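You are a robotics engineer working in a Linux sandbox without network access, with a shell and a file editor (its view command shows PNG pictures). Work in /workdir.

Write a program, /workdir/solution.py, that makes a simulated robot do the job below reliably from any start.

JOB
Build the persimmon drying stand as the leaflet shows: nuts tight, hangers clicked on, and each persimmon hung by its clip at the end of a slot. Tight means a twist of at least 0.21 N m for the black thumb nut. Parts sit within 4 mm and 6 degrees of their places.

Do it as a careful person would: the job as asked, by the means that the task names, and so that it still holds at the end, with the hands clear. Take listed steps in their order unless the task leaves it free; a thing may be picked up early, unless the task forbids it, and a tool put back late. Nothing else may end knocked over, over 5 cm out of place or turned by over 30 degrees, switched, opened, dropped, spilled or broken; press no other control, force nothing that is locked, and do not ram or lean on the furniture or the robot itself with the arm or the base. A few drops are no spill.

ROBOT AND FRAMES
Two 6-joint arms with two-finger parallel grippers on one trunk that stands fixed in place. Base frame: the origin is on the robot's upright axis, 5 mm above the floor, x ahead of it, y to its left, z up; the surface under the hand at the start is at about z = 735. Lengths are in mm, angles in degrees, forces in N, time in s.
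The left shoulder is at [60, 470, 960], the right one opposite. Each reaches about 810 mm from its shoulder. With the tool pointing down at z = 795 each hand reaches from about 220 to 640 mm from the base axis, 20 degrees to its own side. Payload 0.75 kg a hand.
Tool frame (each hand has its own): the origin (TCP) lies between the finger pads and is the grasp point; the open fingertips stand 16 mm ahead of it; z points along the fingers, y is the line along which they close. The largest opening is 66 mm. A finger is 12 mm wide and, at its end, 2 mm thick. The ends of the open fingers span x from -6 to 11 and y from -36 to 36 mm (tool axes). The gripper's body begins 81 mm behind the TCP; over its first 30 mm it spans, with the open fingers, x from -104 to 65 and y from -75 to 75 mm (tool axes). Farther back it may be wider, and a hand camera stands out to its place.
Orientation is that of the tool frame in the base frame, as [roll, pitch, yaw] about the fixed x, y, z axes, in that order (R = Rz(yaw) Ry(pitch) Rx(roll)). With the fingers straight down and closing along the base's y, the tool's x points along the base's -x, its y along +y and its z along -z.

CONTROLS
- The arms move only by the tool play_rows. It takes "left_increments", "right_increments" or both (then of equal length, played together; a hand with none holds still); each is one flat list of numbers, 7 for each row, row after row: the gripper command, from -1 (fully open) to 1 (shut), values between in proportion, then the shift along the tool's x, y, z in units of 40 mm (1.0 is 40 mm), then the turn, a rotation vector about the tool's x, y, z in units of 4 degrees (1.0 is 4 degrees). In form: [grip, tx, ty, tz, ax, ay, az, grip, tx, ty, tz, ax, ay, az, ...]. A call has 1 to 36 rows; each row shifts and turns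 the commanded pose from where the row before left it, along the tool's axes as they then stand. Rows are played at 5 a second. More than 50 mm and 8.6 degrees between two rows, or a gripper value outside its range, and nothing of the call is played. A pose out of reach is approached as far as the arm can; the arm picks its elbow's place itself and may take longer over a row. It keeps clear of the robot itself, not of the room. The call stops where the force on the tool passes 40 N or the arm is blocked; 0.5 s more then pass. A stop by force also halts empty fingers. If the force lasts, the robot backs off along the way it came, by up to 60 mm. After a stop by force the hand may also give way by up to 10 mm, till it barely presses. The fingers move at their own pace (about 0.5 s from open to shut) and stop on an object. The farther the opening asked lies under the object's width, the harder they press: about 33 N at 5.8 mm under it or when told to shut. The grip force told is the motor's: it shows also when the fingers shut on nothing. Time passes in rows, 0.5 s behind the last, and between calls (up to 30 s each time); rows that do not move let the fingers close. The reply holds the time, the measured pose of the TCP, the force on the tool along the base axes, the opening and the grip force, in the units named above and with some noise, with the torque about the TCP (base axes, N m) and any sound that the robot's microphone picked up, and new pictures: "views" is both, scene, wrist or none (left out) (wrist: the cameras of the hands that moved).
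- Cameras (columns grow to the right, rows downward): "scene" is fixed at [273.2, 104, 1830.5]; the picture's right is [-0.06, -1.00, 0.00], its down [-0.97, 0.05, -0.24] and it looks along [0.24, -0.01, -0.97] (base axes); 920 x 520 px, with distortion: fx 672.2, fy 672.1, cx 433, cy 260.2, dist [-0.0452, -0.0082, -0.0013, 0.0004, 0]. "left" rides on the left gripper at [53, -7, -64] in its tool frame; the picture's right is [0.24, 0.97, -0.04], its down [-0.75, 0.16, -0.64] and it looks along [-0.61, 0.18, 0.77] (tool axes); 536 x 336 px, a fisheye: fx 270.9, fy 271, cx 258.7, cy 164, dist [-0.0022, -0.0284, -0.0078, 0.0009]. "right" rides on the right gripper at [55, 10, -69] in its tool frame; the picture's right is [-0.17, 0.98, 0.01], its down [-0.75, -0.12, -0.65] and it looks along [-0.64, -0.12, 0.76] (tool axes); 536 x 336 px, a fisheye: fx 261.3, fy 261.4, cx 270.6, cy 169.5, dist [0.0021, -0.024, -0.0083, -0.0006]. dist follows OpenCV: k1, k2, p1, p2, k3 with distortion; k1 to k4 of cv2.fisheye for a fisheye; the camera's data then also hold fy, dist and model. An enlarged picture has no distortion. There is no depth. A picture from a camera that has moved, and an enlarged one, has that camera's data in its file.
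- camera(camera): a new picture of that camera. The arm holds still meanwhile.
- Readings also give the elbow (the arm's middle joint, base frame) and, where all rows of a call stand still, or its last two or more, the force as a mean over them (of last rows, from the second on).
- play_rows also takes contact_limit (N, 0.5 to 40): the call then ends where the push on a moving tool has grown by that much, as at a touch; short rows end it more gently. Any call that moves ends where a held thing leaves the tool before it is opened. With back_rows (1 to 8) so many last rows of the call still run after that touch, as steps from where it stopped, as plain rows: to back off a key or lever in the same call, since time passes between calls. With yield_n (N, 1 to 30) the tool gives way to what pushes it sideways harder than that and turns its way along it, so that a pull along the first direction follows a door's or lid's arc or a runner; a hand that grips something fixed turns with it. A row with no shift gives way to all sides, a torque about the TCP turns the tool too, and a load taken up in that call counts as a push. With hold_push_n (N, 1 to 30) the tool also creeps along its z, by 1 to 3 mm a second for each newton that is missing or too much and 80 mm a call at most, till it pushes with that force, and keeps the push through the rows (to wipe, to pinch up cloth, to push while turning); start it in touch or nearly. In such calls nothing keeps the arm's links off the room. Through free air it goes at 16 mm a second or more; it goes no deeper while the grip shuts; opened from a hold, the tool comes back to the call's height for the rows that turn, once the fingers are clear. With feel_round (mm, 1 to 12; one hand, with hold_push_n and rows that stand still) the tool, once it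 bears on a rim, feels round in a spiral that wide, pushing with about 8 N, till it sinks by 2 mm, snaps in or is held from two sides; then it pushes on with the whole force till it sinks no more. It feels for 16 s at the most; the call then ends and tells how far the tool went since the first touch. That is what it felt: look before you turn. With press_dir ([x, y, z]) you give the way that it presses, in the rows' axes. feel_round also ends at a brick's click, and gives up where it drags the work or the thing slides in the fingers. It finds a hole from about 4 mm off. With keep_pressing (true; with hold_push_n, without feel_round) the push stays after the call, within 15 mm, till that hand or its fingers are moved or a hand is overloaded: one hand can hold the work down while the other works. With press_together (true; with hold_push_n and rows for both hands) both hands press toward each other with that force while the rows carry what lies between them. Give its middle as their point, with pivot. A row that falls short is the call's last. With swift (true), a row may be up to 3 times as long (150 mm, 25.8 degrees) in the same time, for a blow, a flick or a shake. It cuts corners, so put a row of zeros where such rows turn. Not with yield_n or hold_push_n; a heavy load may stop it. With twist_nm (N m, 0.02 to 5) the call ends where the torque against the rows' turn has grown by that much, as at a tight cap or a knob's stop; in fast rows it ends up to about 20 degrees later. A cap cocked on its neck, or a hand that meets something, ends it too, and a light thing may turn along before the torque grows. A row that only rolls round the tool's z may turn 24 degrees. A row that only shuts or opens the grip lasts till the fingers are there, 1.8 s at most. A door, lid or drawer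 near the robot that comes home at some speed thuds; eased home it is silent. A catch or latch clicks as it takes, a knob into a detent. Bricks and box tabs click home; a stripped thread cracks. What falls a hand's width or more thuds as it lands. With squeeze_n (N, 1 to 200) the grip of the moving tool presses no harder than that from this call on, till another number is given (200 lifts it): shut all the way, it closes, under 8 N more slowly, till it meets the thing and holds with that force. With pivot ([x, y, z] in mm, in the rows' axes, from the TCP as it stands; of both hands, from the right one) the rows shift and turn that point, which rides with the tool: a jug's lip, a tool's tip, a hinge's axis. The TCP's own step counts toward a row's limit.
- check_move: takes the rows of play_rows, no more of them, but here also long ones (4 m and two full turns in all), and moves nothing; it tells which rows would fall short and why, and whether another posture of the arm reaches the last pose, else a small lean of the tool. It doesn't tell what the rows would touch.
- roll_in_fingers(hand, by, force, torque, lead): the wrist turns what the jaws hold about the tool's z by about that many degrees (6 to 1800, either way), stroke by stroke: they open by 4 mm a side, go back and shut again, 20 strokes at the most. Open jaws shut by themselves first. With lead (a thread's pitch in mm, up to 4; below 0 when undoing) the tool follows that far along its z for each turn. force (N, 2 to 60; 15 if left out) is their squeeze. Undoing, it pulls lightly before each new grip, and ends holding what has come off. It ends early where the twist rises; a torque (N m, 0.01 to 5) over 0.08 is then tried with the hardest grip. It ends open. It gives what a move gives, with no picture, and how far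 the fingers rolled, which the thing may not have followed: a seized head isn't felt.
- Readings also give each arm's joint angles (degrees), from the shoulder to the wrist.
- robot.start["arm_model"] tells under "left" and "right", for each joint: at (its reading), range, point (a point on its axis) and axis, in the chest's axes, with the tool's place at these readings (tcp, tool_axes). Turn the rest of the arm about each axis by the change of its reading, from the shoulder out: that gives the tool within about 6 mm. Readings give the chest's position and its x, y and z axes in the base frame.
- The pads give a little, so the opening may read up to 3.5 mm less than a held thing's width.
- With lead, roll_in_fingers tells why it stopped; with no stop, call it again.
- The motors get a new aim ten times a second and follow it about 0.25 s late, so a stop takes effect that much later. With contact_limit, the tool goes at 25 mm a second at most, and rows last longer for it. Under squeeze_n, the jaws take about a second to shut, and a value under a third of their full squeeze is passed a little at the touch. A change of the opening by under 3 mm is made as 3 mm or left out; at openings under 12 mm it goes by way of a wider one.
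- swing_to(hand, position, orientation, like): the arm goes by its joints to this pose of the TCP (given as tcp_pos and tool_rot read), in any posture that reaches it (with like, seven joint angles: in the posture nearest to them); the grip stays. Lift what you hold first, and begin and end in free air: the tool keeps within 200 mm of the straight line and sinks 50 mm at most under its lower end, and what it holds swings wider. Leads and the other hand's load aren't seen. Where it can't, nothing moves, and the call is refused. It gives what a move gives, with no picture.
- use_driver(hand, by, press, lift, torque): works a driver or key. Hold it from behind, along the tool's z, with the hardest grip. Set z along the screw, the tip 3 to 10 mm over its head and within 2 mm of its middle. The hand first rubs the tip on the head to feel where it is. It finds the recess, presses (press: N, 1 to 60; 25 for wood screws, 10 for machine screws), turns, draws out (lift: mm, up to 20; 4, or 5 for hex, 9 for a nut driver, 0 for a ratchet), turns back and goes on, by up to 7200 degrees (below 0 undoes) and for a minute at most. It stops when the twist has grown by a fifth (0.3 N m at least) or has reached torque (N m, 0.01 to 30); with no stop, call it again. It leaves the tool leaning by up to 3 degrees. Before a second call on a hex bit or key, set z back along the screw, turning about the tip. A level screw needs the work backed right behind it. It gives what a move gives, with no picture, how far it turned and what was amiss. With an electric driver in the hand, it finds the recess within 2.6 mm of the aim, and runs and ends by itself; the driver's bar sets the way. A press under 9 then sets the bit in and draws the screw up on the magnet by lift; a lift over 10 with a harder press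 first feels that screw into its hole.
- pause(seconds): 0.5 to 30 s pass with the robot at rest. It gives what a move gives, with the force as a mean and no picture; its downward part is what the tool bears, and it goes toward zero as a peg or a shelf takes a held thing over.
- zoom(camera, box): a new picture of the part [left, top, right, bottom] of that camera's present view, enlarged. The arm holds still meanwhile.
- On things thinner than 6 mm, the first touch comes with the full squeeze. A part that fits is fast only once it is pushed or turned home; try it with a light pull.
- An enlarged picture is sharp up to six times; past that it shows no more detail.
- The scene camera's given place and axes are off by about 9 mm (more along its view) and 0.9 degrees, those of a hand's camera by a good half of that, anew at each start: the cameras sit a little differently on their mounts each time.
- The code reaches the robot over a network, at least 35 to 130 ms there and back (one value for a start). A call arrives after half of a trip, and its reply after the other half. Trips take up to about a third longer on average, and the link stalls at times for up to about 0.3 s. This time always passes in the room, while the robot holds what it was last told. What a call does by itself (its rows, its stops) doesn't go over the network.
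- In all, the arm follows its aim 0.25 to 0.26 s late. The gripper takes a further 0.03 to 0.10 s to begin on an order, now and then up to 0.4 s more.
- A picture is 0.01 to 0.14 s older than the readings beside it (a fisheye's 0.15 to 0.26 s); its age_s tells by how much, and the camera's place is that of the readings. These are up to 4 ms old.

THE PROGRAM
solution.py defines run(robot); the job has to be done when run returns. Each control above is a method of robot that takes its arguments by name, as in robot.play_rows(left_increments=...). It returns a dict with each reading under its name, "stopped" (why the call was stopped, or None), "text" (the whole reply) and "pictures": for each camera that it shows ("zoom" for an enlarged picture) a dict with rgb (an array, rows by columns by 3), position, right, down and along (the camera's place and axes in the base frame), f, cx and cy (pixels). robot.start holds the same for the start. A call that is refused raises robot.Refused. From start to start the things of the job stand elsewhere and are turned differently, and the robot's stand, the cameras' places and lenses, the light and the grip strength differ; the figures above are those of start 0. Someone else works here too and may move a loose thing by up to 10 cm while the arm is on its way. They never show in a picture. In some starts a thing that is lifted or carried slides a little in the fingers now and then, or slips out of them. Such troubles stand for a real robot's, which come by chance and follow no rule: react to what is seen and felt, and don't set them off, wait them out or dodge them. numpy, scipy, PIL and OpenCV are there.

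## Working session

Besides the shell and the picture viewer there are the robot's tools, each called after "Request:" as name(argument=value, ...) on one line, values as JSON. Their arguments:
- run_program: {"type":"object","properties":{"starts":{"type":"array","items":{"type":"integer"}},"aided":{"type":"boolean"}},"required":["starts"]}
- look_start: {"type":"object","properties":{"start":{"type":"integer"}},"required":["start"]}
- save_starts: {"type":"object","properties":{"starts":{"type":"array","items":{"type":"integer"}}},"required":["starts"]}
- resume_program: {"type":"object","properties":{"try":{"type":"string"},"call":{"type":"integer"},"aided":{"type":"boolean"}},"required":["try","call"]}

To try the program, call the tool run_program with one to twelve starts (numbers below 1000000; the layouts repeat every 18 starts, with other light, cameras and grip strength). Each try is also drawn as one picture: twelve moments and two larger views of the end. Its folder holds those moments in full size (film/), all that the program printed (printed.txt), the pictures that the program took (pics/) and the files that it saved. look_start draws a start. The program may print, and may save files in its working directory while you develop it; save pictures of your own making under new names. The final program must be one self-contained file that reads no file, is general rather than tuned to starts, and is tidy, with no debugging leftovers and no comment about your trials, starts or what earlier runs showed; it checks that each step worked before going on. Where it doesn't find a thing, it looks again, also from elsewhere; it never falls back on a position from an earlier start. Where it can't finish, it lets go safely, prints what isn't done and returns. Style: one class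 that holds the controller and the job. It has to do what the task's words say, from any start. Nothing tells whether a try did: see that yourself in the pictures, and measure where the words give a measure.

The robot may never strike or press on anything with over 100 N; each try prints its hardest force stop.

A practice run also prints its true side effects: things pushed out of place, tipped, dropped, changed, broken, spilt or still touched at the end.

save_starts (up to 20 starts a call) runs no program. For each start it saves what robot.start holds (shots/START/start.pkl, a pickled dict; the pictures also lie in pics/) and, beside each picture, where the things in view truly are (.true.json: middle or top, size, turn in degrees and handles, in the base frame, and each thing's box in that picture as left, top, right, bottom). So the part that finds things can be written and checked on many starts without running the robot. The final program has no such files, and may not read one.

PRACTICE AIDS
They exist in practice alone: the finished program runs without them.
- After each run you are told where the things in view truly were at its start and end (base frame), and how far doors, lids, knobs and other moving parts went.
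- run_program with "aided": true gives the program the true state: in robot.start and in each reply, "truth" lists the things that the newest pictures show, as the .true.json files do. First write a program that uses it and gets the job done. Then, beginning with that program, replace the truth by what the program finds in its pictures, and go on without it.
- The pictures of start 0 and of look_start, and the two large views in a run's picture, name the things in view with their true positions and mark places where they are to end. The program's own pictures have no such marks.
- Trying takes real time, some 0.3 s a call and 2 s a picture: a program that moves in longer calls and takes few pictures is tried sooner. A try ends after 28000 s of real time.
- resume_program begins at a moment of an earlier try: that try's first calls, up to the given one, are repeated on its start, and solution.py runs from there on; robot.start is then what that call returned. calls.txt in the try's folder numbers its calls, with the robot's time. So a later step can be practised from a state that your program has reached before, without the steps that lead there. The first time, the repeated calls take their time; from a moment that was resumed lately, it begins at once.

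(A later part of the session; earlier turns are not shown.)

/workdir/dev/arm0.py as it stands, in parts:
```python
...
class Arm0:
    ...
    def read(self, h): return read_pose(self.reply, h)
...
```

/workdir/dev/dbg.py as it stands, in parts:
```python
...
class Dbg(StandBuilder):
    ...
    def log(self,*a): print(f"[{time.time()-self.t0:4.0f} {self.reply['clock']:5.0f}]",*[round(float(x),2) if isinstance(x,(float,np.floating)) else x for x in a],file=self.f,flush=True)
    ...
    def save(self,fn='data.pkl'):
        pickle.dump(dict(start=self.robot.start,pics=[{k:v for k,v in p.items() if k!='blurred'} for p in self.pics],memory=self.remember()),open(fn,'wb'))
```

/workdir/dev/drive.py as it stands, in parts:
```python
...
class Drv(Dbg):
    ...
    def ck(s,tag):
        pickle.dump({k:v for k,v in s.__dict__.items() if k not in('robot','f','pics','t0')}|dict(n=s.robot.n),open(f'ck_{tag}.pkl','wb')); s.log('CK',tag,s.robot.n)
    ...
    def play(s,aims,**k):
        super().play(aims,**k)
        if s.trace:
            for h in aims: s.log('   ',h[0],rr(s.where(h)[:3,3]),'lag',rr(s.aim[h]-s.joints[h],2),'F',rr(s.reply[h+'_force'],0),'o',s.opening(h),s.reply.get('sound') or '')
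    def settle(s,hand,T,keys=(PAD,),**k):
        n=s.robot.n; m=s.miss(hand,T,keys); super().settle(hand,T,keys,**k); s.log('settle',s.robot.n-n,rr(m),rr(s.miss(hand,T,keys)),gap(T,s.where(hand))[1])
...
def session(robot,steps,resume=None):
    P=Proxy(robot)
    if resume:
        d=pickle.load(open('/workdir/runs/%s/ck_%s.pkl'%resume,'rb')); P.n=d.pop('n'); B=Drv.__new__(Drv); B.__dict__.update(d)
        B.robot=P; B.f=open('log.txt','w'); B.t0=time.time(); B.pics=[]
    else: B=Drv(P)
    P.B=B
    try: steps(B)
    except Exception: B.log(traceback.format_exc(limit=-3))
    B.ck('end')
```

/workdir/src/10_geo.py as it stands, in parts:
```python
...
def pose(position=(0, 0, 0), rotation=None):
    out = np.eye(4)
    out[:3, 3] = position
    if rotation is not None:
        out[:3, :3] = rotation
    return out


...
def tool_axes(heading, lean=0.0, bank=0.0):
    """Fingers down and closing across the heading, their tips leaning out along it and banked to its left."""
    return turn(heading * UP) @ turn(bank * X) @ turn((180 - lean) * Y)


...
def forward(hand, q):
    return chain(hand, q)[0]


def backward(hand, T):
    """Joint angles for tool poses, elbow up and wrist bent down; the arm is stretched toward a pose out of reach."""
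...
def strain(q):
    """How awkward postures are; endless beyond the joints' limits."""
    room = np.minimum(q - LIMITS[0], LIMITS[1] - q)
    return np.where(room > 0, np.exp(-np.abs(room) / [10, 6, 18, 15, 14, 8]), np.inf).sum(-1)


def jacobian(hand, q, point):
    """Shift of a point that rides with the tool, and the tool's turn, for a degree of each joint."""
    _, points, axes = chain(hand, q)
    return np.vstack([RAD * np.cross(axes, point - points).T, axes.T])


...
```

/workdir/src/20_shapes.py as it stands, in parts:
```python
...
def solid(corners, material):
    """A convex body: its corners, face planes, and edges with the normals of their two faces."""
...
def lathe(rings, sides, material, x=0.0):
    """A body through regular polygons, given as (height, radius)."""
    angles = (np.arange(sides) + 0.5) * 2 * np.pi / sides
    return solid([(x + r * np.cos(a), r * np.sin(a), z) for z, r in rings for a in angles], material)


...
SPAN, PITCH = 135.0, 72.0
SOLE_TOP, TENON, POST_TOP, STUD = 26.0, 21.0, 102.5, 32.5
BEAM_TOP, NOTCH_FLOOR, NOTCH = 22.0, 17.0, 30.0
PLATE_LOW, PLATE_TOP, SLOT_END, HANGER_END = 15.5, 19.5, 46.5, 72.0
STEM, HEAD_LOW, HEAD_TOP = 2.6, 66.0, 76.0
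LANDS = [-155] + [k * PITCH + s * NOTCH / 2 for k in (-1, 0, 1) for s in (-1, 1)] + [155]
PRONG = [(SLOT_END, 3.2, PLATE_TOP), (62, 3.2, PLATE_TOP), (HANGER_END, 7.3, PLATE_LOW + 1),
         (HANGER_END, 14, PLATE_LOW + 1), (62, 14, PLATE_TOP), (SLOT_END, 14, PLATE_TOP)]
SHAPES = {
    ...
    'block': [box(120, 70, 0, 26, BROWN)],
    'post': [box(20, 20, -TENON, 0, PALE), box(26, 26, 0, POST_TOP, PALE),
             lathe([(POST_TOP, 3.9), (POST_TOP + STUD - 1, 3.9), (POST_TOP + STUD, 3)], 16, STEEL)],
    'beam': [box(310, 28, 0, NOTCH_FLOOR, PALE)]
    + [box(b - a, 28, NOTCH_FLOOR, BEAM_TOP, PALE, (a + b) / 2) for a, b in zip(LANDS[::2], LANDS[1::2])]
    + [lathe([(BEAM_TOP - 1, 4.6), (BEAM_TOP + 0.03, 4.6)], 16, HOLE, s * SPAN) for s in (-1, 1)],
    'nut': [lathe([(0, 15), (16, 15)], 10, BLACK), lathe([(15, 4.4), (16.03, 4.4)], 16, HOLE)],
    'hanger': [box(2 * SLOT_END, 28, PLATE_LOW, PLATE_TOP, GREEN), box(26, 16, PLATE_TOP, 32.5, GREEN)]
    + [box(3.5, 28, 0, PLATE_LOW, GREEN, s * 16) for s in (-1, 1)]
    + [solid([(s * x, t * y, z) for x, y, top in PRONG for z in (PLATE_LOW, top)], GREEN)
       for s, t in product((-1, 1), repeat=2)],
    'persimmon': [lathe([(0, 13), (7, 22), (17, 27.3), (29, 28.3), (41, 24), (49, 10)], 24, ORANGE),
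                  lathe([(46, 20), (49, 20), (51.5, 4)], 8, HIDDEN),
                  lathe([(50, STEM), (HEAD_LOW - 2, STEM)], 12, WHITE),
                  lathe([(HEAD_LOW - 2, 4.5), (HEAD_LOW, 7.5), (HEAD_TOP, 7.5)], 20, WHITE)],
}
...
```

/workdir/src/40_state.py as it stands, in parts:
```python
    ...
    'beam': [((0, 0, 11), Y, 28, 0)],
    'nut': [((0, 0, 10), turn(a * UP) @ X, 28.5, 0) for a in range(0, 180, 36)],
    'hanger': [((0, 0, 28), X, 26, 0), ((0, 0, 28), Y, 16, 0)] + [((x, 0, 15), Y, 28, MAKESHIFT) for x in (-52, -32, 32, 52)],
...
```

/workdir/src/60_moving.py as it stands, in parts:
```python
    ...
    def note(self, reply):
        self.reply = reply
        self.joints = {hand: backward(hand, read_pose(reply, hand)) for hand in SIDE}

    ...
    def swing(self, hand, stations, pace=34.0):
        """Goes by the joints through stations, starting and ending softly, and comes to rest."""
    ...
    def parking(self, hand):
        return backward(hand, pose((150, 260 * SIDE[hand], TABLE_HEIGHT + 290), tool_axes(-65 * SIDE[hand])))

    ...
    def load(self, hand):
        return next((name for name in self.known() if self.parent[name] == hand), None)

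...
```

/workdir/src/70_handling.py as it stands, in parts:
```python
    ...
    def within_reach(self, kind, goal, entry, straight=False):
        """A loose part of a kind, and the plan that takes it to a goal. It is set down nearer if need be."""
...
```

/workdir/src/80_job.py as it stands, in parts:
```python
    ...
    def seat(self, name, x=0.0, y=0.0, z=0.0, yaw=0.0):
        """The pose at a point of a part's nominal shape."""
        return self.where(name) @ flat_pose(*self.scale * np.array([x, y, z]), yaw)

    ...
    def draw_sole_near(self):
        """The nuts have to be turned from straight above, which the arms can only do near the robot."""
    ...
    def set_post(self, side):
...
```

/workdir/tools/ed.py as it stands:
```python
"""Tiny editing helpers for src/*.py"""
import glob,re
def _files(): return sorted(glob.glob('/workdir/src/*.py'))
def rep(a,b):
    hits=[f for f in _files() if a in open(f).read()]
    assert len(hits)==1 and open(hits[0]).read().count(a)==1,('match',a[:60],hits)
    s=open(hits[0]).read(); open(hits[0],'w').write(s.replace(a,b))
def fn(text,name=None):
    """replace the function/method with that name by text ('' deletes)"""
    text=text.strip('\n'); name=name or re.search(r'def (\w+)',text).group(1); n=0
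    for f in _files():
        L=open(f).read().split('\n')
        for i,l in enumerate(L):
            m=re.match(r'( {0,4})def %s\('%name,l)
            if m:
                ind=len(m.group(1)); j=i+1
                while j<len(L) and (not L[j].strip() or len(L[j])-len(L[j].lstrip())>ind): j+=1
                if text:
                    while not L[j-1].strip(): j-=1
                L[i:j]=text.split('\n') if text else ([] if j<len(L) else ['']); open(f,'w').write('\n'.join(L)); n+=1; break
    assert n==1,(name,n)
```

View /workdir/tmp/a.jpg

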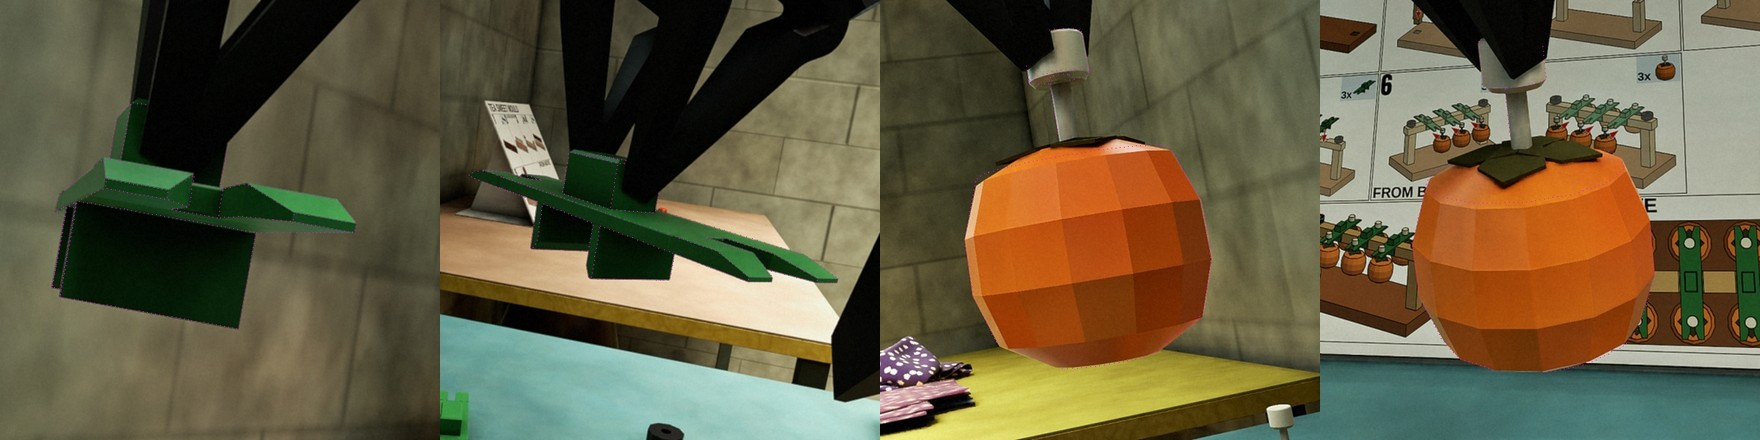

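```bash
cd /workdir; python3 - <<'E'
import sys; sys.path.insert(0,'tools')
from ed import *
rep("26.0, 21.0, 102.5, 32.5","26.0, 21.3, 104.0, 31.2")
rep("15.5, 19.5, 46.5, 72.0","15.1, 19.1, 46.5, 72.4")
rep("2.6, 66.0, 76.0","2.5, 66.0, 76.0")
rep("""[(SLOT_END, 3.2, PLATE_TOP), (62, 3.2, PLATE_TOP), (HANGER_END, 7.3, PLATE_LOW + 1),
         (HANGER_END, 14, PLATE_LOW + 1), (62, 14, PLATE_TOP), (SLOT_END, 14, PLATE_TOP)]""","""[(SLOT_END, 3.1, PLATE_TOP), (62.5, 3.1, PLATE_TOP), (HANGER_END, 7.1, PLATE_LOW + 1),
         (HANGER_END, 14, PLATE_LOW + 1), (62.5, 14, PLATE_TOP), (SLOT_END, 14, PLATE_TOP)]
LEG = [(17.9, 0), (17.9, PLATE_LOW), (14.4, PLATE_LOW), (14.4, 3), (16.5, 0)]
STUD_TOP = POST_TOP + STUD""")
rep("""[box(20, 20, -TENON, 0, PALE), box(26, 26, 0, POST_TOP, PALE),
             lathe([(POST_TOP, 3.9), (POST_TOP + STUD - 1, 3.9), (POST_TOP + STUD, 3)], 16, STEEL)],""","""[lathe([(-TENON, 11.6), (1.8 - TENON, 14.1), (0, 14.1)], 4, PALE), box(26, 26, 0, POST_TOP, PALE),
             lathe([(POST_TOP, 3.7), (STUD_TOP - 3, 3.9), (STUD_TOP, 1.8)], 16, STEEL)],""")
rep("""[lathe([(0, 15), (16, 15)], 10, BLACK), lathe([(15, 4.4), (16.03, 4.4)], 16, HOLE)],""","""[lathe([(4, 15.05), (16, 15.05)], 10, BLACK), lathe([(15, 4.4), (16.03, 4.4)], 16, HOLE),
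            lathe([(0, 9), (4, 9)], 16, STEEL)],""")
rep("box(26, 16, PLATE_TOP, 32.5, GREEN)","box(26.2, 16.2, PLATE_TOP, 32.2, GREEN)")
rep("[box(3.5, 28, 0, PLATE_LOW, GREEN, s * 16) for s in (-1, 1)]","[solid([(s * x, y, z) for x, z in LEG for y in (-14, 14)], GREEN) for s in (-1, 1)]")
rep("[(0, 13), (7, 22), (17, 27.3), (29, 28.3), (41, 24), (49, 10)], 24","[(0, 11.6), (6.7, 23.4), (18, 27.8), (31, 28), (44, 23.3), (49.5, 10)], 28")
rep("[(46, 20), (49, 20), (51.5, 4)]","[(45, 21), (48, 21), (51, 4)]")
rep("lathe([(50, STEM), (HEAD_LOW - 2, STEM)], 12, WHITE)","lathe([(50, STEM), (HEAD_LOW, STEM)], 12, WHITE)")
rep("[(HEAD_LOW - 2, 4.5), (HEAD_LOW, 7.5), (HEAD_TOP, 7.5)]","[(HEAD_LOW, 7.42), (HEAD_TOP, 7.42)]")
rep("[lathe([(BEAM_TOP - 1, 4.6), (BEAM_TOP + 0.03, 4.6)], 16, HOLE","[lathe([(BEAM_TOP - 1, 4.6), (BEAM_TOP + 0.03, 4.6)], 16, HOLE")
rep("'nut': [((0, 0, 10)","'nut': [((0, 0, 10.5)")
s=open('dev/drive.py').read()
s=s.replace("        super().play(aims,**k)\n","        super().play(aims,**k)\n        for h in aims: open('lags.txt','a').write(' '.join(map(str,[SIDE[h],*s.joints[h].round(2),*(s.aim[h]-s.joints[h]).round(2),*s.reply[h+'_force'],*s.reply[h+'_wrist_torque']]))+'\\n')\n")
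s=s.replace("B.t0=time.time(); B.pics=[]","B.t0=time.time(); B.pics=[]; B.trace=B.tracepush=False")
open('dev/drive.py','w').write(s)
E
cat > solution.py <<'E'
import sys; sys.path.insert(0,'/workdir/dev')
from drive import *
def steps(B):
    B.draw_sole_near(); B.ck('tow')
    B.within_reach('nut',B.seat('sole',SPAN,0,SOLE_TOP+POST_TOP+BEAM_TOP),30*UP,True); B.ck('share')
    B.tracepush=True
    for s in (-1,1): B.set_post(s); B.ck(f'post{s}')
def run(robot): session(robot,steps,('016_start0','clear'))
E
```

```text
(no output)
```

Request:
resume_program(try="016_start0", call=140, aided=true)

```text
start 0: the program ran to its end; ended at 472 s after 129 calls; force stops 0; side effects: ps post is still touched; picture: runs/018_start0/film.png
truly, at the start (base frame, mm): drying stand sole middle [538.0, 56.0, 749.0], turned -84.0 degrees; notched beam middle [398.0, 50.0, 747.0], turned -79.0 degrees; stand post middle [573.0, -191.0, 823.0], turned 97.0 degrees; stand post middle [639.0, -182.0, 823.0], turned -85.0 degrees; peeled persimmon middle [311.0, 169.0, 775.0], turned -62.0 degrees; peeled persimmon middle [465.0, 280.0, 775.0], turned -94.0 degrees; peeled persimmon middle [555.0, 303.0, 775.0], turned -99.0 degrees; peeled persimmon middle [331.0, 339.0, 775.0], turned -117.0 degrees; peeled persimmon middle [441.0, 408.0, 775.0], turned -70.0 degrees; peeled persimmon middle [609.0, 424.0, 775.0], turned -100.0 degrees; black thumb nut middle [454.0, -174.0, 744.0], turned -118.0 degrees; black thumb nut middle [499.0, -218.0, 744.0], turned -41.0 degrees; green fruit hanger middle [366.0, -255.0, 753.0], turned 0.0 degrees; green fruit hanger middle [557.0, -324.0, 753.0], turned 21.0 degrees; green fruit hanger middle [666.0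, -331.0, 753.0], turned -20.0 degrees
truly, at the end (base frame, mm): drying stand sole middle [354.0, 8.0, 749.0], turned -91.0 degrees; notched beam middle [320.0, 9.0, 774.0], turned -91.0 degrees; stand post middle [351.0, -134.0, 823.0], turned -91.0 degrees; stand post middle [357.0, 147.0, 832.0], turned -1.0 degrees; peeled persimmon middle [265.0, 248.0, 775.0], turned -107.0 degrees; peeled persimmon middle [465.0, 280.0, 775.0], turned -94.0 degrees; peeled persimmon middle [555.0, 303.0, 775.0], turned -99.0 degrees; peeled persimmon middle [331.0, 339.0, 775.0], turned -117.0 degrees; peeled persimmon middle [441.0, 408.0, 775.0], turned -70.0 degrees; peeled persimmon middle [609.0, 424.0, 775.0], turned -100.0 degrees; black thumb nut middle [492.0, 76.0, 744.0], turned 22.0 degrees; black thumb nut middle [499.0, -218.0, 744.0], turned -41.0 degrees; green fruit hanger middle [365.0, -298.0, 753.0], turned -1.0 degrees; green fruit hanger middle [557.0, -324.0, 753.0], turned 21.0 degrees; green fruit hanger middle [666.0, -331.0, 753.0], turned -20.0 degrees; post block middle [604.0, -187.0, 749.0], turned -82.0 degrees
```

```bash
cd /workdir; cat runs/018*/log.txt | cut -c1-220 | grep -v settle
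```

```text
sole@43l:0.84 [  20   254] look sole d[0.2 0.4 -0.1]0.2 e[4.8 -0.8 0.7 -0.1 0.1]
sole@44r:0.75 [  21   254] look sole d[-0.1 -0.1 0.1]0.1 e[4.7 -0.9 0.9 -0.2 0.2]
sole@45s,46l,47r:0.88 beam@45s,46l,47r:0.77 [  62   286] look sole d[4.5 6.7 -0.1]0.1 e[4.0 -1.5 0.6 -0.5 0.0] beam d[1.9 -23.6 -0.4]0.6 e[4.1 -0.4 0.7 -0.6 0.0]
[  62   286] CK tow 157
[  62   286] PICK nut 1 right lean 34 w 30.02
nut 1@48r:0.85 [  70   300] look nut 1 d[-0.3 -0.6 0.4]2.7 e[3.5 -2.3 0.2 3.1 0.7]
nut 1@49r:0.85 [  78   310] look nut 1 d[-0.2 -0.0 -0.8]1.2 e[3.6 -1.4 0.7 3.0 0.0]
[  78   310] held 28.1 [0.7 -0.2 -0.6] [-0.5 -0.3 0.8]
nut 1@50r:0.80 [  84   316] look nut 1 d[-0.0 -0.0 -0.0]1.0 e[4.5 -1.7 0.8 1.8 -0.7]
[  88   320] push 2 0.43 [-1.5 0.9 -0.4]
nut 1@51r:0.80 [  91   324] look nut 1 d[-0.2 -0.1 0.2]0.7 e[4.3 -2.0 1.1 1.1 0.2]
[  91   324] CK share 177
[  91   324] PICK post 2 right lean 10 w 27.39
post 2@52r:0.87 [ 102   340] look post 2 d[0.1 -0.2 -0.0]0.0 e[3.4 -1.7 2.7 0.1 0.0]
post 2@53r:0.90 [ 110   350] look post 2 d[-1.0 0.4 -0.1]0.7 e[4.1 -1.4 2.7 -0.3 -0.3]
[ 110   350] held 26.5 [0.8 -0.2 0.4] [-0.5 0.4 0.4]
post 2@54r:0.87 sole@54r:0.85 [ 122   363] look post 2 d[-0.1 -0.1 0.2]0.2 e[3.1 -0.9 1.5 -0.4 0.2] sole d[0.2 -0.1 0.0]0.1 e[4.4 -1.6 0.7 -0.4 0.0]
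post 2@55r:0.88 sole@55r:0.79 [ 124   365] look post 2 d[-0.0 0.1 -0.1]0.2 e[3.7 -1.0 0.9 -0.1 0.2] sole d[-0.1 0.1 0.0]0.0 e[4.3 -1.5 0.8 -0.4 0.0]
[ 128   370] creep 6 [-0.4 0.3 -0.3] 0.63
[ 129   371]     r [352.4 -136.7 854.8] lag [-0.01 0.86 -0.43 -0.12 0.48 0.09] F [-7 -7 0] o 26.5 
[ 130   372]     r [352.4 -136.8 854.8] lag [-0.01 1.20 -0.22 -0.07 -0.07 0.10] F [-3 -6 4] o 26.5 
[ 133   374]     r [352.4 -136.5 848.5] lag [-0.00 0.74 -0.11 -0.23 0.50 0.25] F [-4 -5 2] o 26.5 
[ 134   374]     r [352.8 -136.2 846.1] lag [-0.02 0.69 0.16 -0.10 -0.20 0.01] F [-0 -0 2] o 26.5 
[ 135   375]     r [352.8 -136.0 843.9] lag [-0.05 0.64 0.26 -0.04 -0.32 -0.16] F [-0 -0 4] o 26.5 
[ 136   376]     r [352.9 -135.8 842.0] lag [-0.09 0.68 0.27 0.02 -0.29 -0.33] F [-1 -1 5] o 26.5 
[ 137   377]     r [353.3 -135.8 840.6] lag [-0.06 0.69 0.37 0.04 -0.39 -0.33] F [-1 -1 4] o 26.5 
[ 138   378]     r [353.5 -135.7 839.4] lag [-0.08 0.63 0.52 0.11 -0.56 -0.39] F [1 -1 4] o 26.5 
[ 139   379]     r [353.3 -135.7 837.7] lag [-0.07 0.65 0.38 0.04 -0.36 -0.35] F [0 -1 5] o 26.5 
[ 141   379]     r [353.4 -135.9 835.7] lag [-0.05 0.63 0.35 0.04 -0.31 -0.33] F [0 0 4] o 26.5 
[ 142   380]     r [353.4 -135.9 835.3] lag [-0.09 0.83 0.36 0.13 -0.45 -0.43] F [-1 0 9] o 26.5 
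[ 144   382]     r [353.0 -136.0 835.3] lag [0.00 1.22 0.42 -0.18 -0.48 -0.13] F [-3 -4 12] o 26.5 
[ 147   384]     r [353.0 -136.0 835.3] lag [-0.03 1.54 0.53 -0.15 -0.43 -0.19] F [-1 -1 15] o 26.5 
[ 149   386]     r [353.0 -136.2 835.2] lag [0.02 1.80 0.72 -0.25 -0.53 -0.11] F [-0 -1 18] o 26.5 
[ 150   387]     r [352.9 -136.0 835.3] lag [-0.03 0.83 0.03 -0.13 0.16 -0.12] F [-6 -7 4] o 26.5 
[ 150   387] push 15 0.88 [0.6 0.3 -1.0]
post 2@56r,57s:0.83 sole@56r,57s:0.93 [ 154   391] look post 2 d[0.6 -1.1 0.3]0.7 e[3.3 -1.7 1.5 -0.2 0.1] sole d[-0.3 0.1 -0.0]0.1 e[3.9 -1.4 0.6 -0.4 0.0]
[ 154   391] CK post-1 220
[ 154   391] PICK post 1 right lean 40 w 27.39
post 1@58r:0.88 [ 157   397] look post 1 d[-1.4 -0.6 -0.1]0.1 e[3.8 -1.7 3.2 -0.1 0.2]
post 1@59r:0.83 [ 164   406] look post 1 d[0.1 -0.0 0.2]0.2 e[3.1 -1.4 2.7 0.2 0.0]
[ 164   406] held 26.5 [-0.3 0.1 0.3] [0.3 -0.1 -0.3]
post 1@60r:0.89 sole@60r:0.85 [ 181   427] look post 1 d[0.2 0.0 0.2]0.1 e[4.3 -1.6 0.3 -0.0 0.7] sole d[0.0 0.0 0.0]0.0 e[3.9 -1.4 0.7 -0.5 0.0]
post 1@61r:0.90 sole@61r:0.00 [ 183   429] look post 1 d[-0.1 -0.0 -0.1]0.2 e[4.6 -0.9 0.7 0.4 -0.2]
[ 192   441] creep 15 [-0.0 0.6 0.2] 0.45
[ 193   442]     r [361.8 138.6 850.3] lag [-0.21 -2.37 0.96 0.65 -0.64 -0.54] F [9 16 -4] o 26.5 
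[ 193   443]     r [362.4 138.9 850.4] lag [-0.16 -2.20 1.06 0.56 -0.74 -0.52] F [8 14 -4] o 26.5 
[ 196   445]     r [361.3 137.8 848.3] lag [-0.26 -1.50 0.45 0.51 0.06 -0.70] F [4 8 -3] o 26.5 
[ 198   447]     r [361.4 137.5 848.2] lag [-0.19 -1.40 0.67 0.52 -0.47 -0.52] F [-5 -5 -2] o 26.5 
[ 201   449]     r [361.2 136.8 846.9] lag [-0.17 -0.94 0.72 0.34 -0.24 -0.46] F [-0 0 -1] o 26.5 
[ 204   451]     r [361.2 135.9 845.1] lag [-0.21 -0.80 0.44 0.71 -0.13 -0.58] F [3 5 0] o 26.5 
[ 207   453]     r [361.2 136.0 845.9] lag [-0.15 -0.69 0.74 0.66 -0.66 -0.62] F [-2 -2 -1] o 26.5 
[ 209   455]     r [361.1 135.1 843.3] lag [-0.17 -0.30 0.50 0.54 0.05 -0.54] F [-2 -2 0] o 26.5 
[ 212   457]     r [361.0 135.2 843.6] lag [-0.11 -0.29 0.54 0.41 -0.42 -0.07] F [-2 -2 1] o 26.5 
[ 214   459]     r [361.2 134.9 843.4] lag [-0.07 0.14 0.74 0.19 -0.22 -0.17] F [-2 -1 2] o 26.5 
[ 217   461]     r [360.7 134.4 840.2] lag [-0.12 0.44 0.81 0.18 0.13 0.30] F [-0 0 6] o 26.5 
[ 220   463]     r [360.8 134.7 839.8] lag [-0.16 0.34 0.58 0.48 -0.04 -0.13] F [-7 -10 2] o 26.5 
[ 222   465]     r [360.8 134.6 839.4] lag [-0.13 0.77 0.88 0.29 0.03 0.03] F [4 6 8] o 26.5 
[ 225   467]     r [360.9 134.6 839.3] lag [-0.10 1.25 1.11 -0.01 0.23 0.13] F [0 1 9] o 26.5 
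[ 228   469]     r [360.9 134.6 839.0] lag [-0.08 1.71 1.30 -0.34 0.48 0.27] F [-4 -6 11] o 26.5 
[ 231   471]     r [360.8 134.8 838.6] lag [-0.11 1.73 1.57 -0.19 0.36 0.07] F [5 9 12] o 26.5 
[ 231   471] Traceback (most recent call last):
  File "/workdir/dev/drive.py", line 9, in g
    s.n+=1; r=f(**a)
              ~^^^^^
           ~~~~~~~~~~~~^^
Refused: row 1 steps farther than a row can; nothing moved

[ 231   471] CK end 269
```

```bash
cd /workdir/dev; cat > t21.py <<'E'
from dbg import *
D=np.concatenate([np.loadtxt(f) for r in sys.argv[1:] for f in glob.glob(f'/workdir/runs/{r}*/lags.txt')])
im=np.full((900,1800,3),255,np.uint8)
for d in D:
    h='left' if d[0]>0 else 'right'; q=d[1:7]; lag=d[7:13]; J=jacobian(h,q,forward(h,q)[:3,3]); tau=J[:3].T@d[13:16]/1000/RAD+J[3:].T@d[16:19]; c=(255,0,0) if d[0]>0 else (0,0,255)
    for j in range(6):
        cv2.circle(im,(int(300*j+150+lag[j]*55),int(150+tau[j]*[30,14,30,100,100,300][j])),2,c,-1)
        cv2.circle(im,(int(300*j+150+q[j]*.9),int(450-lag[j]*55)),2,c,-1)
        cv2.circle(im,(int(300*j+30+q[4]*2.5),int(750-lag[j]*55)),2,c,-1)
for j in range(6):
    for i in range(3): cv2.rectangle(im,(300*j,300*i),(300*j+300,300*i+300),(0,0,0)); cv2.line(im,(300*j,300*i+150),(300*j+300,300*i+150),(180,180,180)); cv2.line(im,(300*j+150,300*i),(300*j+150,300*i+300),(180,180,180))
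Image.fromarray(im).save('/workdir/tmp/a.png')
E
python3 t21.py 018
```

```text
(no output)
```

View /workdir/tmp/a.png

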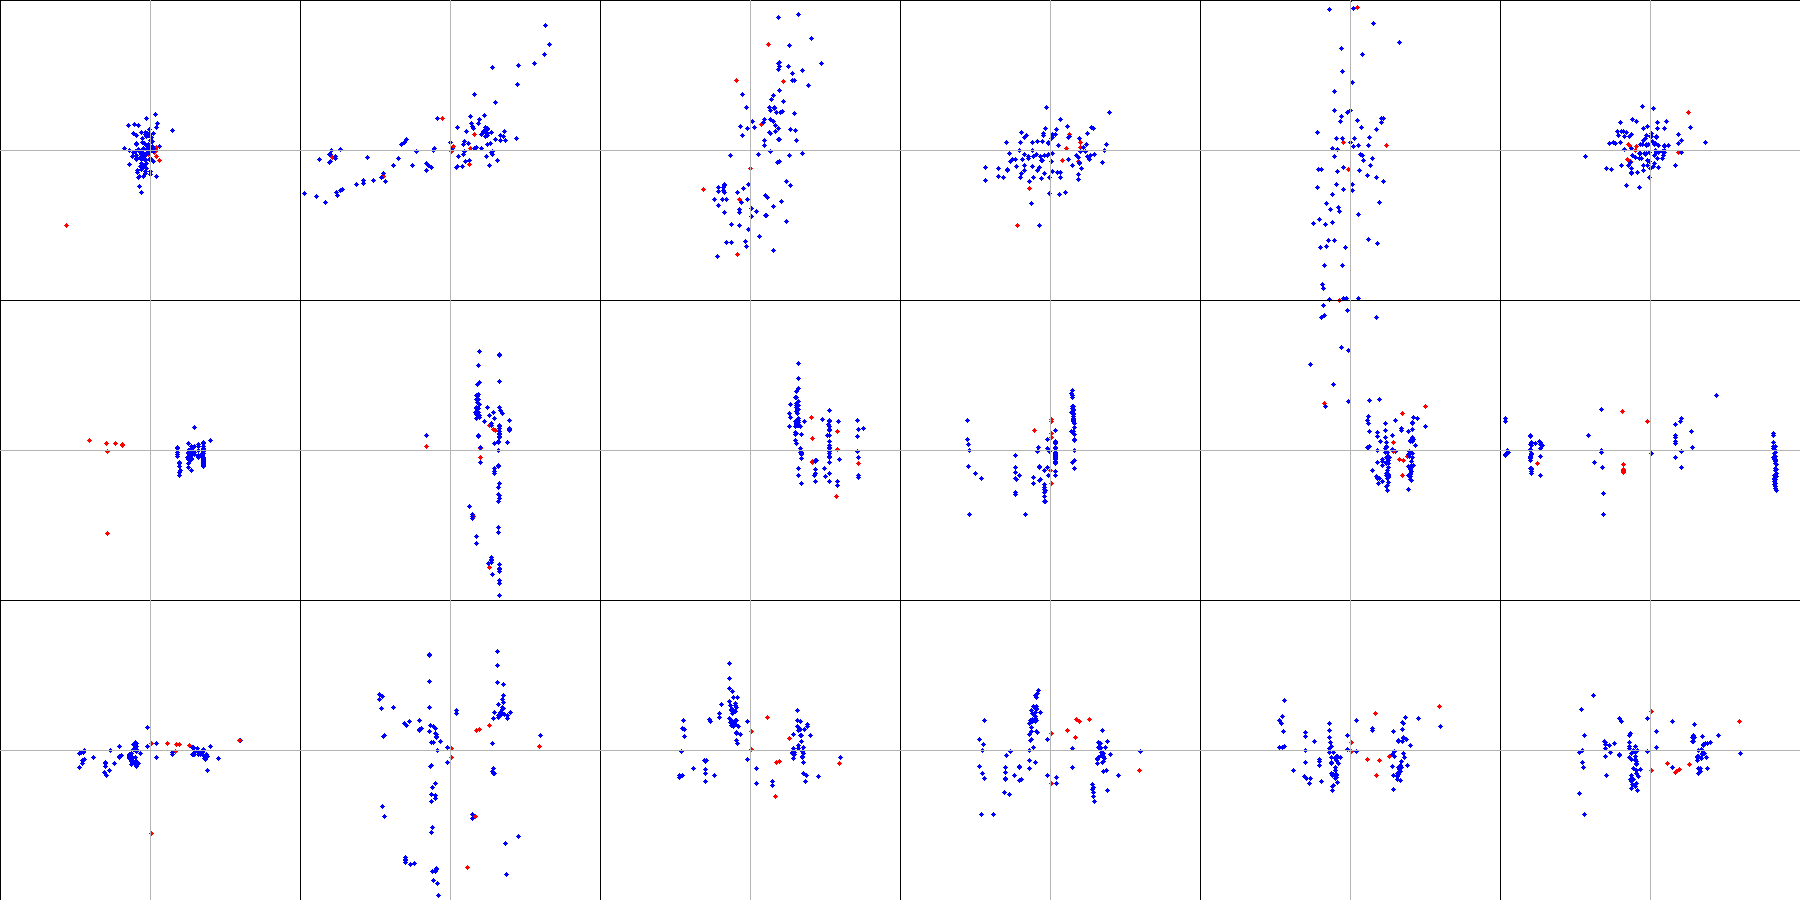

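```bash
cd /workdir; cat > solution.py <<'E'
import sys; sys.path.insert(0,'/workdir/dev')
from drive import *
def steps(B):
    h='right'; B.swing('left',[B.parking('left')]); out=dict(sweep=[],rand=[])
    for T in (pose((360,135,1000),tool_axes(65,40)),pose((350,-135,1000),tool_axes(0,0))):
        q=backward(h,T); B.swing(h,[q])
        for j in range(6):
            B.play({h:[q]*2}); A=[.8,2.8,1.6,1.6,1.6,1.6][j]
            for a in np.r_[np.linspace(0,A,5),np.linspace(A,-A,17)[1:],np.linspace(-A,A,17)[1:]]:
                B.play({h:[q+a*np.eye(6)[j]]}); out['sweep'].append([j,a,*(B.joints[h]-q),*B.reply[h+'_force']])
    rng=np.random.default_rng(1)
    while len(out['rand'])<36:
        T=pose((rng.uniform(280,650),rng.uniform(-500,100),rng.uniform(1000,1040)),tool_axes(rng.uniform(-180,180),rng.uniform(-45,45))); q=backward(h,T)
        if not np.isfinite(strain(q)) or min(forward(h,x)[2,3] for x in np.linspace(B.joints[h],q,20))<970: continue
        B.swing(h,[q]); d=np.array([1,3,2,4,2,4]); R=[]
        for s in (-1,1):
            B.play({h:[q]+[q+s*d*t for t in (.3,.6,1,1,1,.8,.6,.4,.2,.1,0,0)]}); R.append(q-B.joints[h])
        out['rand'].append([*q,*R[0],*R[1]])
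    pickle.dump(out,open('exp.pkl','wb'))
def run(robot): session(robot,steps)
E
```

```text
(no output)
```

Request:
run_program(starts=[0], aided=true)

```text
start 0: the program ran to its end; ended at 838 s after 576 calls; force stops 0; side effects: none; picture: runs/019_start0/film.png
truly, at the start (base frame, mm): drying stand sole middle [538.0, 56.0, 749.0], turned -84.0 degrees; notched beam middle [398.0, 50.0, 747.0], turned -79.0 degrees; stand post middle [573.0, -191.0, 823.0], turned 97.0 degrees; stand post middle [639.0, -182.0, 823.0], turned -85.0 degrees; peeled persimmon middle [311.0, 169.0, 775.0], turned -62.0 degrees; peeled persimmon middle [465.0, 280.0, 775.0], turned -94.0 degrees; peeled persimmon middle [555.0, 303.0, 775.0], turned -99.0 degrees; peeled persimmon middle [331.0, 339.0, 775.0], turned -117.0 degrees; peeled persimmon middle [441.0, 408.0, 775.0], turned -70.0 degrees; peeled persimmon middle [609.0, 424.0, 775.0], turned -100.0 degrees; black thumb nut middle [454.0, -174.0, 744.0], turned -118.0 degrees; black thumb nut middle [499.0, -218.0, 744.0], turned -41.0 degrees; green fruit hanger middle [366.0, -255.0, 753.0], turned 0.0 degrees; green fruit hanger middle [557.0, -324.0, 753.0], turned 21.0 degrees; green fruit hanger middle [666.0, -331.0, 753.0], turned -20.0 degrees
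truly, at the end (base frame, mm): drying stand sole middle [538.0, 56.0, 749.0], turned -84.0 degrees; notched beam middle [398.0, 50.0, 747.0], turned -79.0 degrees; stand post middle [573.0, -191.0, 823.0], turned 97.0 degrees; stand post middle [639.0, -182.0, 823.0], turned -85.0 degrees; peeled persimmon middle [311.0, 169.0, 775.0], turned -62.0 degrees; peeled persimmon middle [465.0, 280.0, 775.0], turned -94.0 degrees; peeled persimmon middle [555.0, 303.0, 775.0], turned -99.0 degrees; peeled persimmon middle [331.0, 339.0, 775.0], turned -117.0 degrees; peeled persimmon middle [441.0, 408.0, 775.0], turned -70.0 degrees; peeled persimmon middle [609.0, 424.0, 775.0], turned -100.0 degrees; black thumb nut middle [454.0, -174.0, 744.0], turned -118.0 degrees; black thumb nut middle [499.0, -218.0, 744.0], turned -41.0 degrees; green fruit hanger middle [366.0, -255.0, 753.0], turned 0.0 degrees; green fruit hanger middle [557.0, -324.0, 753.0], turned 21.0 degrees; green fruit hanger middle [666.0, -331.0, 753.0], turned -20.0 degrees; post block middle [606.0, -187.0, 749.0], turned -83.0 degrees
```

```bash
cd /workdir/dev; cat ../runs/019*/log.txt; cat > t22.py <<'E'
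from dbg import *
o=pickle.load(open(glob.glob('/workdir/runs/019*/exp.pkl')[0],'rb')); S=np.array(o['sweep']).reshape(2,6,37,-1)
im=np.full((600,1800,3),255,np.uint8); C=[(0,0,0),(255,0,0),(0,160,0),(0,0,255),(255,0,255),(0,180,180)]
for i in range(2):
  for j in range(6):
    s=S[i,j]; A=s[:,1].max(); k=110/A
    cv2.rectangle(im,(300*j,300*i),(300*j+300,300*i+300),(0,0,0)); cv2.line(im,(300*j,300*i+300),(300*j+300,300*i),(190,190,190)); cv2.putText(im,f'q{j+1} A={A}',(300*j+5,300*i+20),0,.5,C[j])
    for m in range(6):
        P=np.c_[300*j+150+k*s[:,1],300*i+150-k*s[:,2+m]].astype(np.int32); cv2.polylines(im,[P],False,C[m])
        if m==j: [cv2.circle(im,tuple(map(int,p)),2,C[m],-1) for p in P]
Image.fromarray(im).save('/workdir/tmp/a.png')
R=np.array(o['rand']); R=R[np.argsort(R[:,4])]
for r in R[::2]: print(r[:6].round().astype(int),(r[6:12]+r[12:])/2,(r[6:12]-r[12:])/2)
E
python3 t22.py
```

```text
[ 377   838] CK end 576
[  67   -2  112  -35   46 -118] [-0.05  0.17 -0.26  0.28  0.2  -0.43] [0.2  1.02 0.21 0.22 0.53 0.04]
[ 22   0 102  12  56 151] [ 0.49 -0.22 -0.34 -1.36  0.1   1.03] [0.13 0.92 0.41 0.11 0.15 0.14]
[  34   43   39   -8   58 -167] [ 0.24 -1.44  1.23 -1.09 -0.67  0.45] [0.07 1.35 0.12 0.32 0.15 0.11]
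[  48    9   92  -19   65 -125] [-0.07 -0.16 -0.22 -0.36  0.29 -0.16] [ 0.15  1.11  0.22  0.1   0.38 -0.02]
[ 44   7  92  35  73 -82] [ 0.06 -0.02 -0.47 -0.26  0.08  0.18] [0.16 0.93 0.32 0.08 0.1  0.25]
[ 17  -4 107  13  73 -73] [ 0.52 -0.31 -0.31 -1.17  0.12  0.91] [0.06 0.97 0.31 0.29 0.3  0.1 ]
[ 33  12  83  25  75 -70] [ 0.31 -0.29 -0.38 -0.63  0.21  0.63] [0.23 1.   0.41 0.08 0.12 0.32]
[11 15 79 -7 76 34] [ 0.34 -0.79  0.03 -1.15 -0.01  0.54] [0.18 1.13 0.23 0.11 0.29 0.29]
[ 41  -4 104  -7  80 -92] [ 0.35 -0.07 -0.03 -0.79  0.27  0.63] [0.16 0.98 0.38 0.04 0.32 0.26]
[ -4  16  79   6  82 -67] [ 0.42 -0.99 -0.27 -1.22  0.19  0.59] [0.16 1.11 0.34 0.01 0.24 0.14]
[-3  3 98 16 84 72] [ 0.68 -0.46 -0.63 -1.24  0.29  1.09] [0.05 0.95 0.46 0.29 0.11 0.02]
[ -22   -5  107   30   85 -106] [ 0.78 -0.73 -0.59 -0.97 -0.21  1.16] [0.13 0.8  0.33 0.29 0.13 0.23]
[ 50  18  76   0  86 143] [ 0.27 -0.31  0.43 -0.45 -0.19  0.44] [0.15 1.02 0.36 0.09 0.14 0.13]
[ 17 -20 116 -14  88 -73] [ 0.79  0.09 -0.38 -1.07  0.66  0.77] [ 0.02  0.73  0.33  0.21  0.23 -0.1 ]
[ 50  49  25  25  90 124] [ 0.13 -3.01  5.3  -0.29 -2.62 -0.97] [ 0.13  1.4  -0.9   0.19  0.5   0.35]
[41 20 70  4 95 41] [ 0.18 -0.41  0.15 -0.57 -0.05  0.27] [0.09 0.97 0.44 0.03 0.02 0.22]
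[ 10  28  64 -26 105 -60] [ 0.31 -0.69 -0.24 -1.3   0.47  0.3 ] [0.27 1.22 0.14 0.04 0.4  0.35]
[  32   28   68   31  112 -128] [ 0.2  -0.72  0.21 -0.44 -0.2   0.4 ] [0.14 1.25 0.21 0.2  0.32 0.29]
```

View /workdir/tmp/a.png

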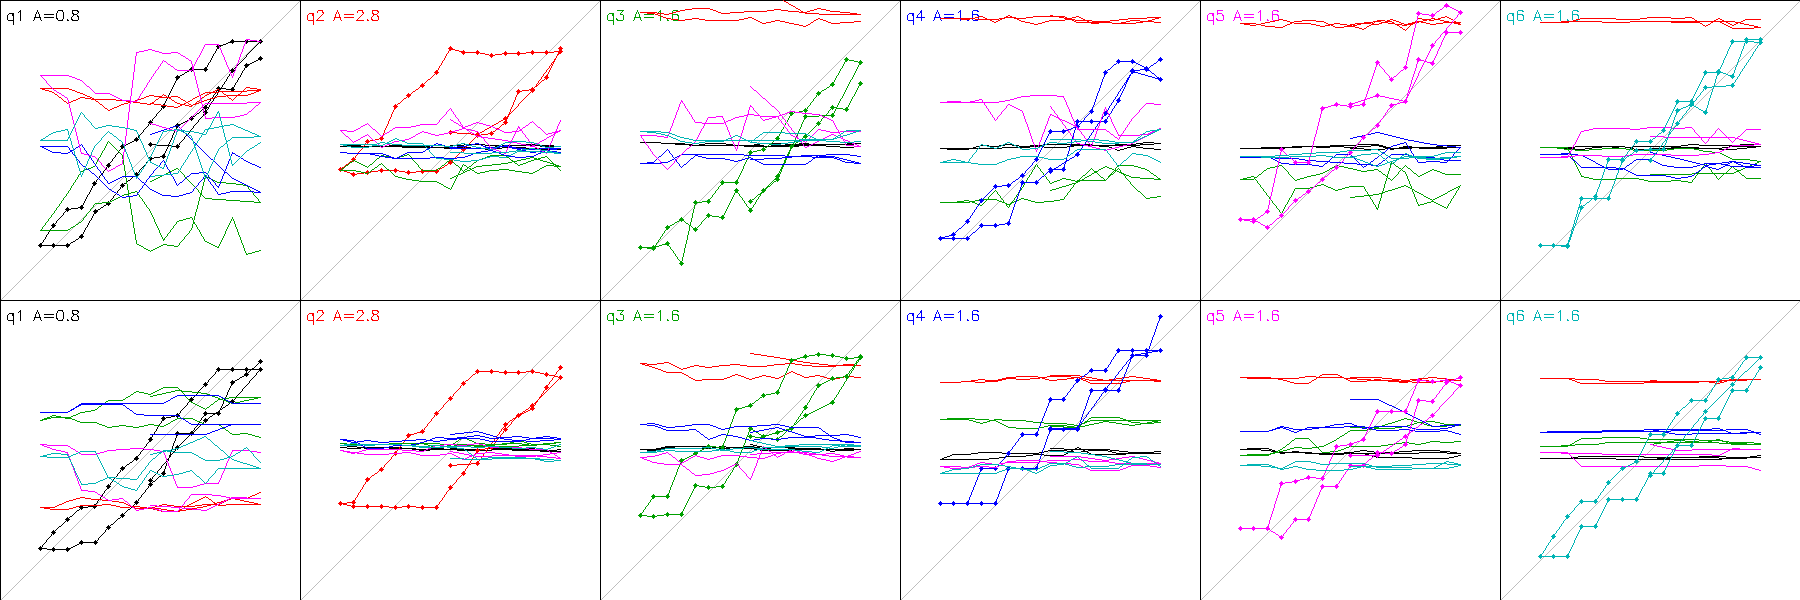

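```bash
cd /workdir/dev; cat > t23.py <<'E'
from dbg import *
o=pickle.load(open(glob.glob(f'/workdir/runs/{sys.argv[1]}*/exp.pkl')[0],'rb')); R=np.array(o['rand']); R=R[R[:,2]>35]; h='right'; p0=np.array([284.1,-58.7,1034.2]); A=[];b=[]
for r in R:
    q=r[:6]; Ji=np.linalg.inv(jacobian(h,q,p0)); T=forward(h,q); ext=np.linalg.norm((T[:3,3]-100*T[:3,2]-SHOULDER[h])[:2])/500
    A.append(np.c_[Ji,np.eye(6)[:,[1,2,4]],np.eye(6)[:,1]*ext]); b.append((r[6:12]+r[12:])/2)
A=np.concatenate(A); b=np.concatenate(b); x=np.linalg.lstsq(A,b,rcond=None)[0]; print(x); print(b.reshape(-1,6).std(0),(b-A@x).reshape(-1,6).std(0))
ext=np.array([np.linalg.norm((forward(h,r[:6])[:3,3]-100*forward(h,r[:6])[:3,2]-SHOULDER[h])[:2])/500 for r in R])
for j in range(6): print(j,np.polyfit(ext,(R[:,6+j]-R[:,12+j])/2,1))
E
python3 t23.py 019
```

```text
[-0.31 -0.35 -9.55 -1.28  0.62 -0.01  0.46 -0.38 -0.05 -1.81]
[0.23 0.35 0.39 0.44 0.26 0.39] [0.09 0.13 0.26 0.19 0.18 0.15]
0 [-0.01  0.14]
1 [0.84 0.34]
2 [-0.32  0.56]
3 [0.11 0.07]
4 [-0.11  0.32]
5 [-0.05  0.19]
```

```bash
cd /workdir; cat > solution.py <<'E'
import sys; sys.path.insert(0,'/workdir/dev')
from drive import *
def steps(B):
    h='right'; B.swing('left',[B.parking('left')])
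    B.log(B.robot.check_move(right_increments=[-1,0,0,0,0,0,0]))
    def probe(tag):
        for T in (pose((450,-470,1020),tool_axes(0,0)),pose((200,-100,1020),tool_axes(70,0))):
            q=backward(h,T); B.swing(h,[q]); d=np.array([1,3,2,4,2,4]); R=[]
            for s in (-1,1,-1,1):
                B.play({h:[q]+[q+s*d*t for t in (.3,.6,1,1,1,.8,.6,.4,.2,.1,0,0)]}); R.append(q-B.joints[h])
            B.log(tag,np.mean(R,0))
    def sw(q):
        T=forward(h,q); r=B.robot.swing_to(hand=h,position=list(T[:3,3]),orientation=list(Rotation.from_matrix(T[:3,:3]).as_euler('xyz',degrees=True))); B.note(r); B.aim[h]=q; B.log('swing',q-B.joints[h],r['text'][:0],r['stopped'])
    probe('start'); probe('again')
    sw(B.aim[h]); probe('swung')
    rng=np.random.default_rng(1); n=0
    while n<14:
        T=pose((rng.uniform(280,650),rng.uniform(-500,100),rng.uniform(1000,1040)),tool_axes(rng.uniform(-180,180),rng.uniform(-45,45))); q=backward(h,T)
        if not strain(q)<.7 or min(forward(h,x)[2,3] for x in np.linspace(B.joints[h],q,20))<970: continue
        B.swing(h,[q]); n+=1
    probe('moved')
    q=B.aim[h]
    for i in range(60): B.play({h:[q+rng.normal(size=6)*.2]})
    probe('jiggled')
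    sw(B.aim[h]+3); probe('swung')
def run(robot): session(robot,steps)
E
```

```text
(no output)
```

Request:
run_program(starts=[0], aided=true)

```text
start 0: the program ran to its end; ended at 342 s after 139 calls; force stops 0; side effects: none; picture: runs/020_start0/film.png
truly, at the start (base frame, mm): drying stand sole middle [538.0, 56.0, 749.0], turned -84.0 degrees; notched beam middle [398.0, 50.0, 747.0], turned -79.0 degrees; stand post middle [573.0, -191.0, 823.0], turned 97.0 degrees; stand post middle [639.0, -182.0, 823.0], turned -85.0 degrees; peeled persimmon middle [311.0, 169.0, 775.0], turned -62.0 degrees; peeled persimmon middle [465.0, 280.0, 775.0], turned -94.0 degrees; peeled persimmon middle [555.0, 303.0, 775.0], turned -99.0 degrees; peeled persimmon middle [331.0, 339.0, 775.0], turned -117.0 degrees; peeled persimmon middle [441.0, 408.0, 775.0], turned -70.0 degrees; peeled persimmon middle [609.0, 424.0, 775.0], turned -100.0 degrees; black thumb nut middle [454.0, -174.0, 744.0], turned -118.0 degrees; black thumb nut middle [499.0, -218.0, 744.0], turned -41.0 degrees; green fruit hanger middle [366.0, -255.0, 753.0], turned 0.0 degrees; green fruit hanger middle [557.0, -324.0, 753.0], turned 21.0 degrees; green fruit hanger middle [666.0, -331.0, 753.0], turned -20.0 degrees
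truly, at the end (base frame, mm): drying stand sole middle [538.0, 56.0, 749.0], turned -84.0 degrees; notched beam middle [398.0, 50.0, 747.0], turned -79.0 degrees; stand post middle [573.0, -191.0, 823.0], turned 97.0 degrees; stand post middle [639.0, -182.0, 823.0], turned -85.0 degrees; peeled persimmon middle [311.0, 169.0, 775.0], turned -62.0 degrees; peeled persimmon middle [465.0, 280.0, 775.0], turned -94.0 degrees; peeled persimmon middle [555.0, 303.0, 775.0], turned -99.0 degrees; peeled persimmon middle [331.0, 339.0, 775.0], turned -117.0 degrees; peeled persimmon middle [441.0, 408.0, 775.0], turned -70.0 degrees; peeled persimmon middle [609.0, 424.0, 775.0], turned -100.0 degrees; black thumb nut middle [454.0, -174.0, 744.0], turned -118.0 degrees; black thumb nut middle [499.0, -218.0, 744.0], turned -41.0 degrees; green fruit hanger middle [366.0, -255.0, 753.0], turned 0.0 degrees; green fruit hanger middle [557.0, -324.0, 753.0], turned 21.0 degrees; green fruit hanger middle [666.0, -331.0, 753.0], turned -20.0 degrees
```

```bash
cd /workdir/dev; cat ../runs/020*/log.txt | cut -c1-900
```

```text
[   2     4] {'stopped': None, 'text': 'every row is in reach', 'every row is in reach': '', 'truth': [{'name': 'drying stand sole', 'centre': [538.0, 56.0, 749.0], 'size': [348.0, 169.0, 27.0], 'yaw': -84.0, 'tilt': 0, 'foot_top_z': [735.0, 763.0]}, {'name': 'notched beam', 'centre': [398.0, 50.0, 747.0], 'size': [327.0, 29.0, 23.0], 'yaw': -79.0, 'tilt': 0, 'foot_top_z': [735.0, 759.0]}, {'name': 'stand post', 'centre': [573.0, -191.0, 823.0], 'size': [27.0, 27.0, 165.0], 'yaw': 97.0, 'tilt': 0, 'foot_top_z': [741.0, 906.0]}, {'name': 'stand post', 'centre': [639.0, -182.0, 823.0], 'size': [27.0, 27.0, 165.0], 'yaw': -85.0, 'tilt': 0, 'foot_top_z':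 [741.0, 906.0]}, {'name': 'peeled persimmon', 'centre': [311.0, 169.0, 775.0], 'size': [60.0, 60.0, 80.0], 'yaw': -62.0, 'tilt': 0, 'foot_top_z': [735.0, 815.0]}, {'name': 'peeled persimmon', 'centre': [465.0, 280.0, 775.0], 'size': [60.0, 6
[  10    21] start [ 0.58 -0.63 -0.35 -1.21  0.22  0.71]
[  18    38] start [-0.   -0.15 -0.09  0.22  0.17 -0.05]
[  27    56] again [ 0.51 -0.81 -0.27 -1.21  0.12  0.57]
[  35    73] again [-0.01 -0.23 -0.12  0.2   0.15 -0.06]
[  35    74] swing [-0.03 -1.09 -0.5  -0.08 -0.01 -0.12]  None
[  43    91] swung [-0.09 -1.17 -0.32  0.09 -0.04 -0.08]
[  51   108] swung [-0.03 -1.22 -0.31  0.09 -0.05 -0.04]
[  94   205] moved [ 0.07 -1.25 -0.12 -0.06 -0.15  0.12]
[ 102   222] moved [ 0.09 -1.   -0.49 -0.01  0.03  0.09]
[ 133   289] jiggled [ 0.16 -1.15 -0.42 -0.05  0.02  0.04]
[ 141   306] jiggled [ 0.08 -1.01 -0.6   0.01  0.14 -0.02]
[ 142   307] swing [ 0.27 -0.03  0.08  0.19  0.33  0.44]  None
[ 149   325] swung [-0.01 -1.15 -0.34 -0.    0.02  0.07]
[ 157   342] swung [ 0.14 -1.18 -0.4  -0.11  0.05  0.15]
[ 157   342] CK end 139
```

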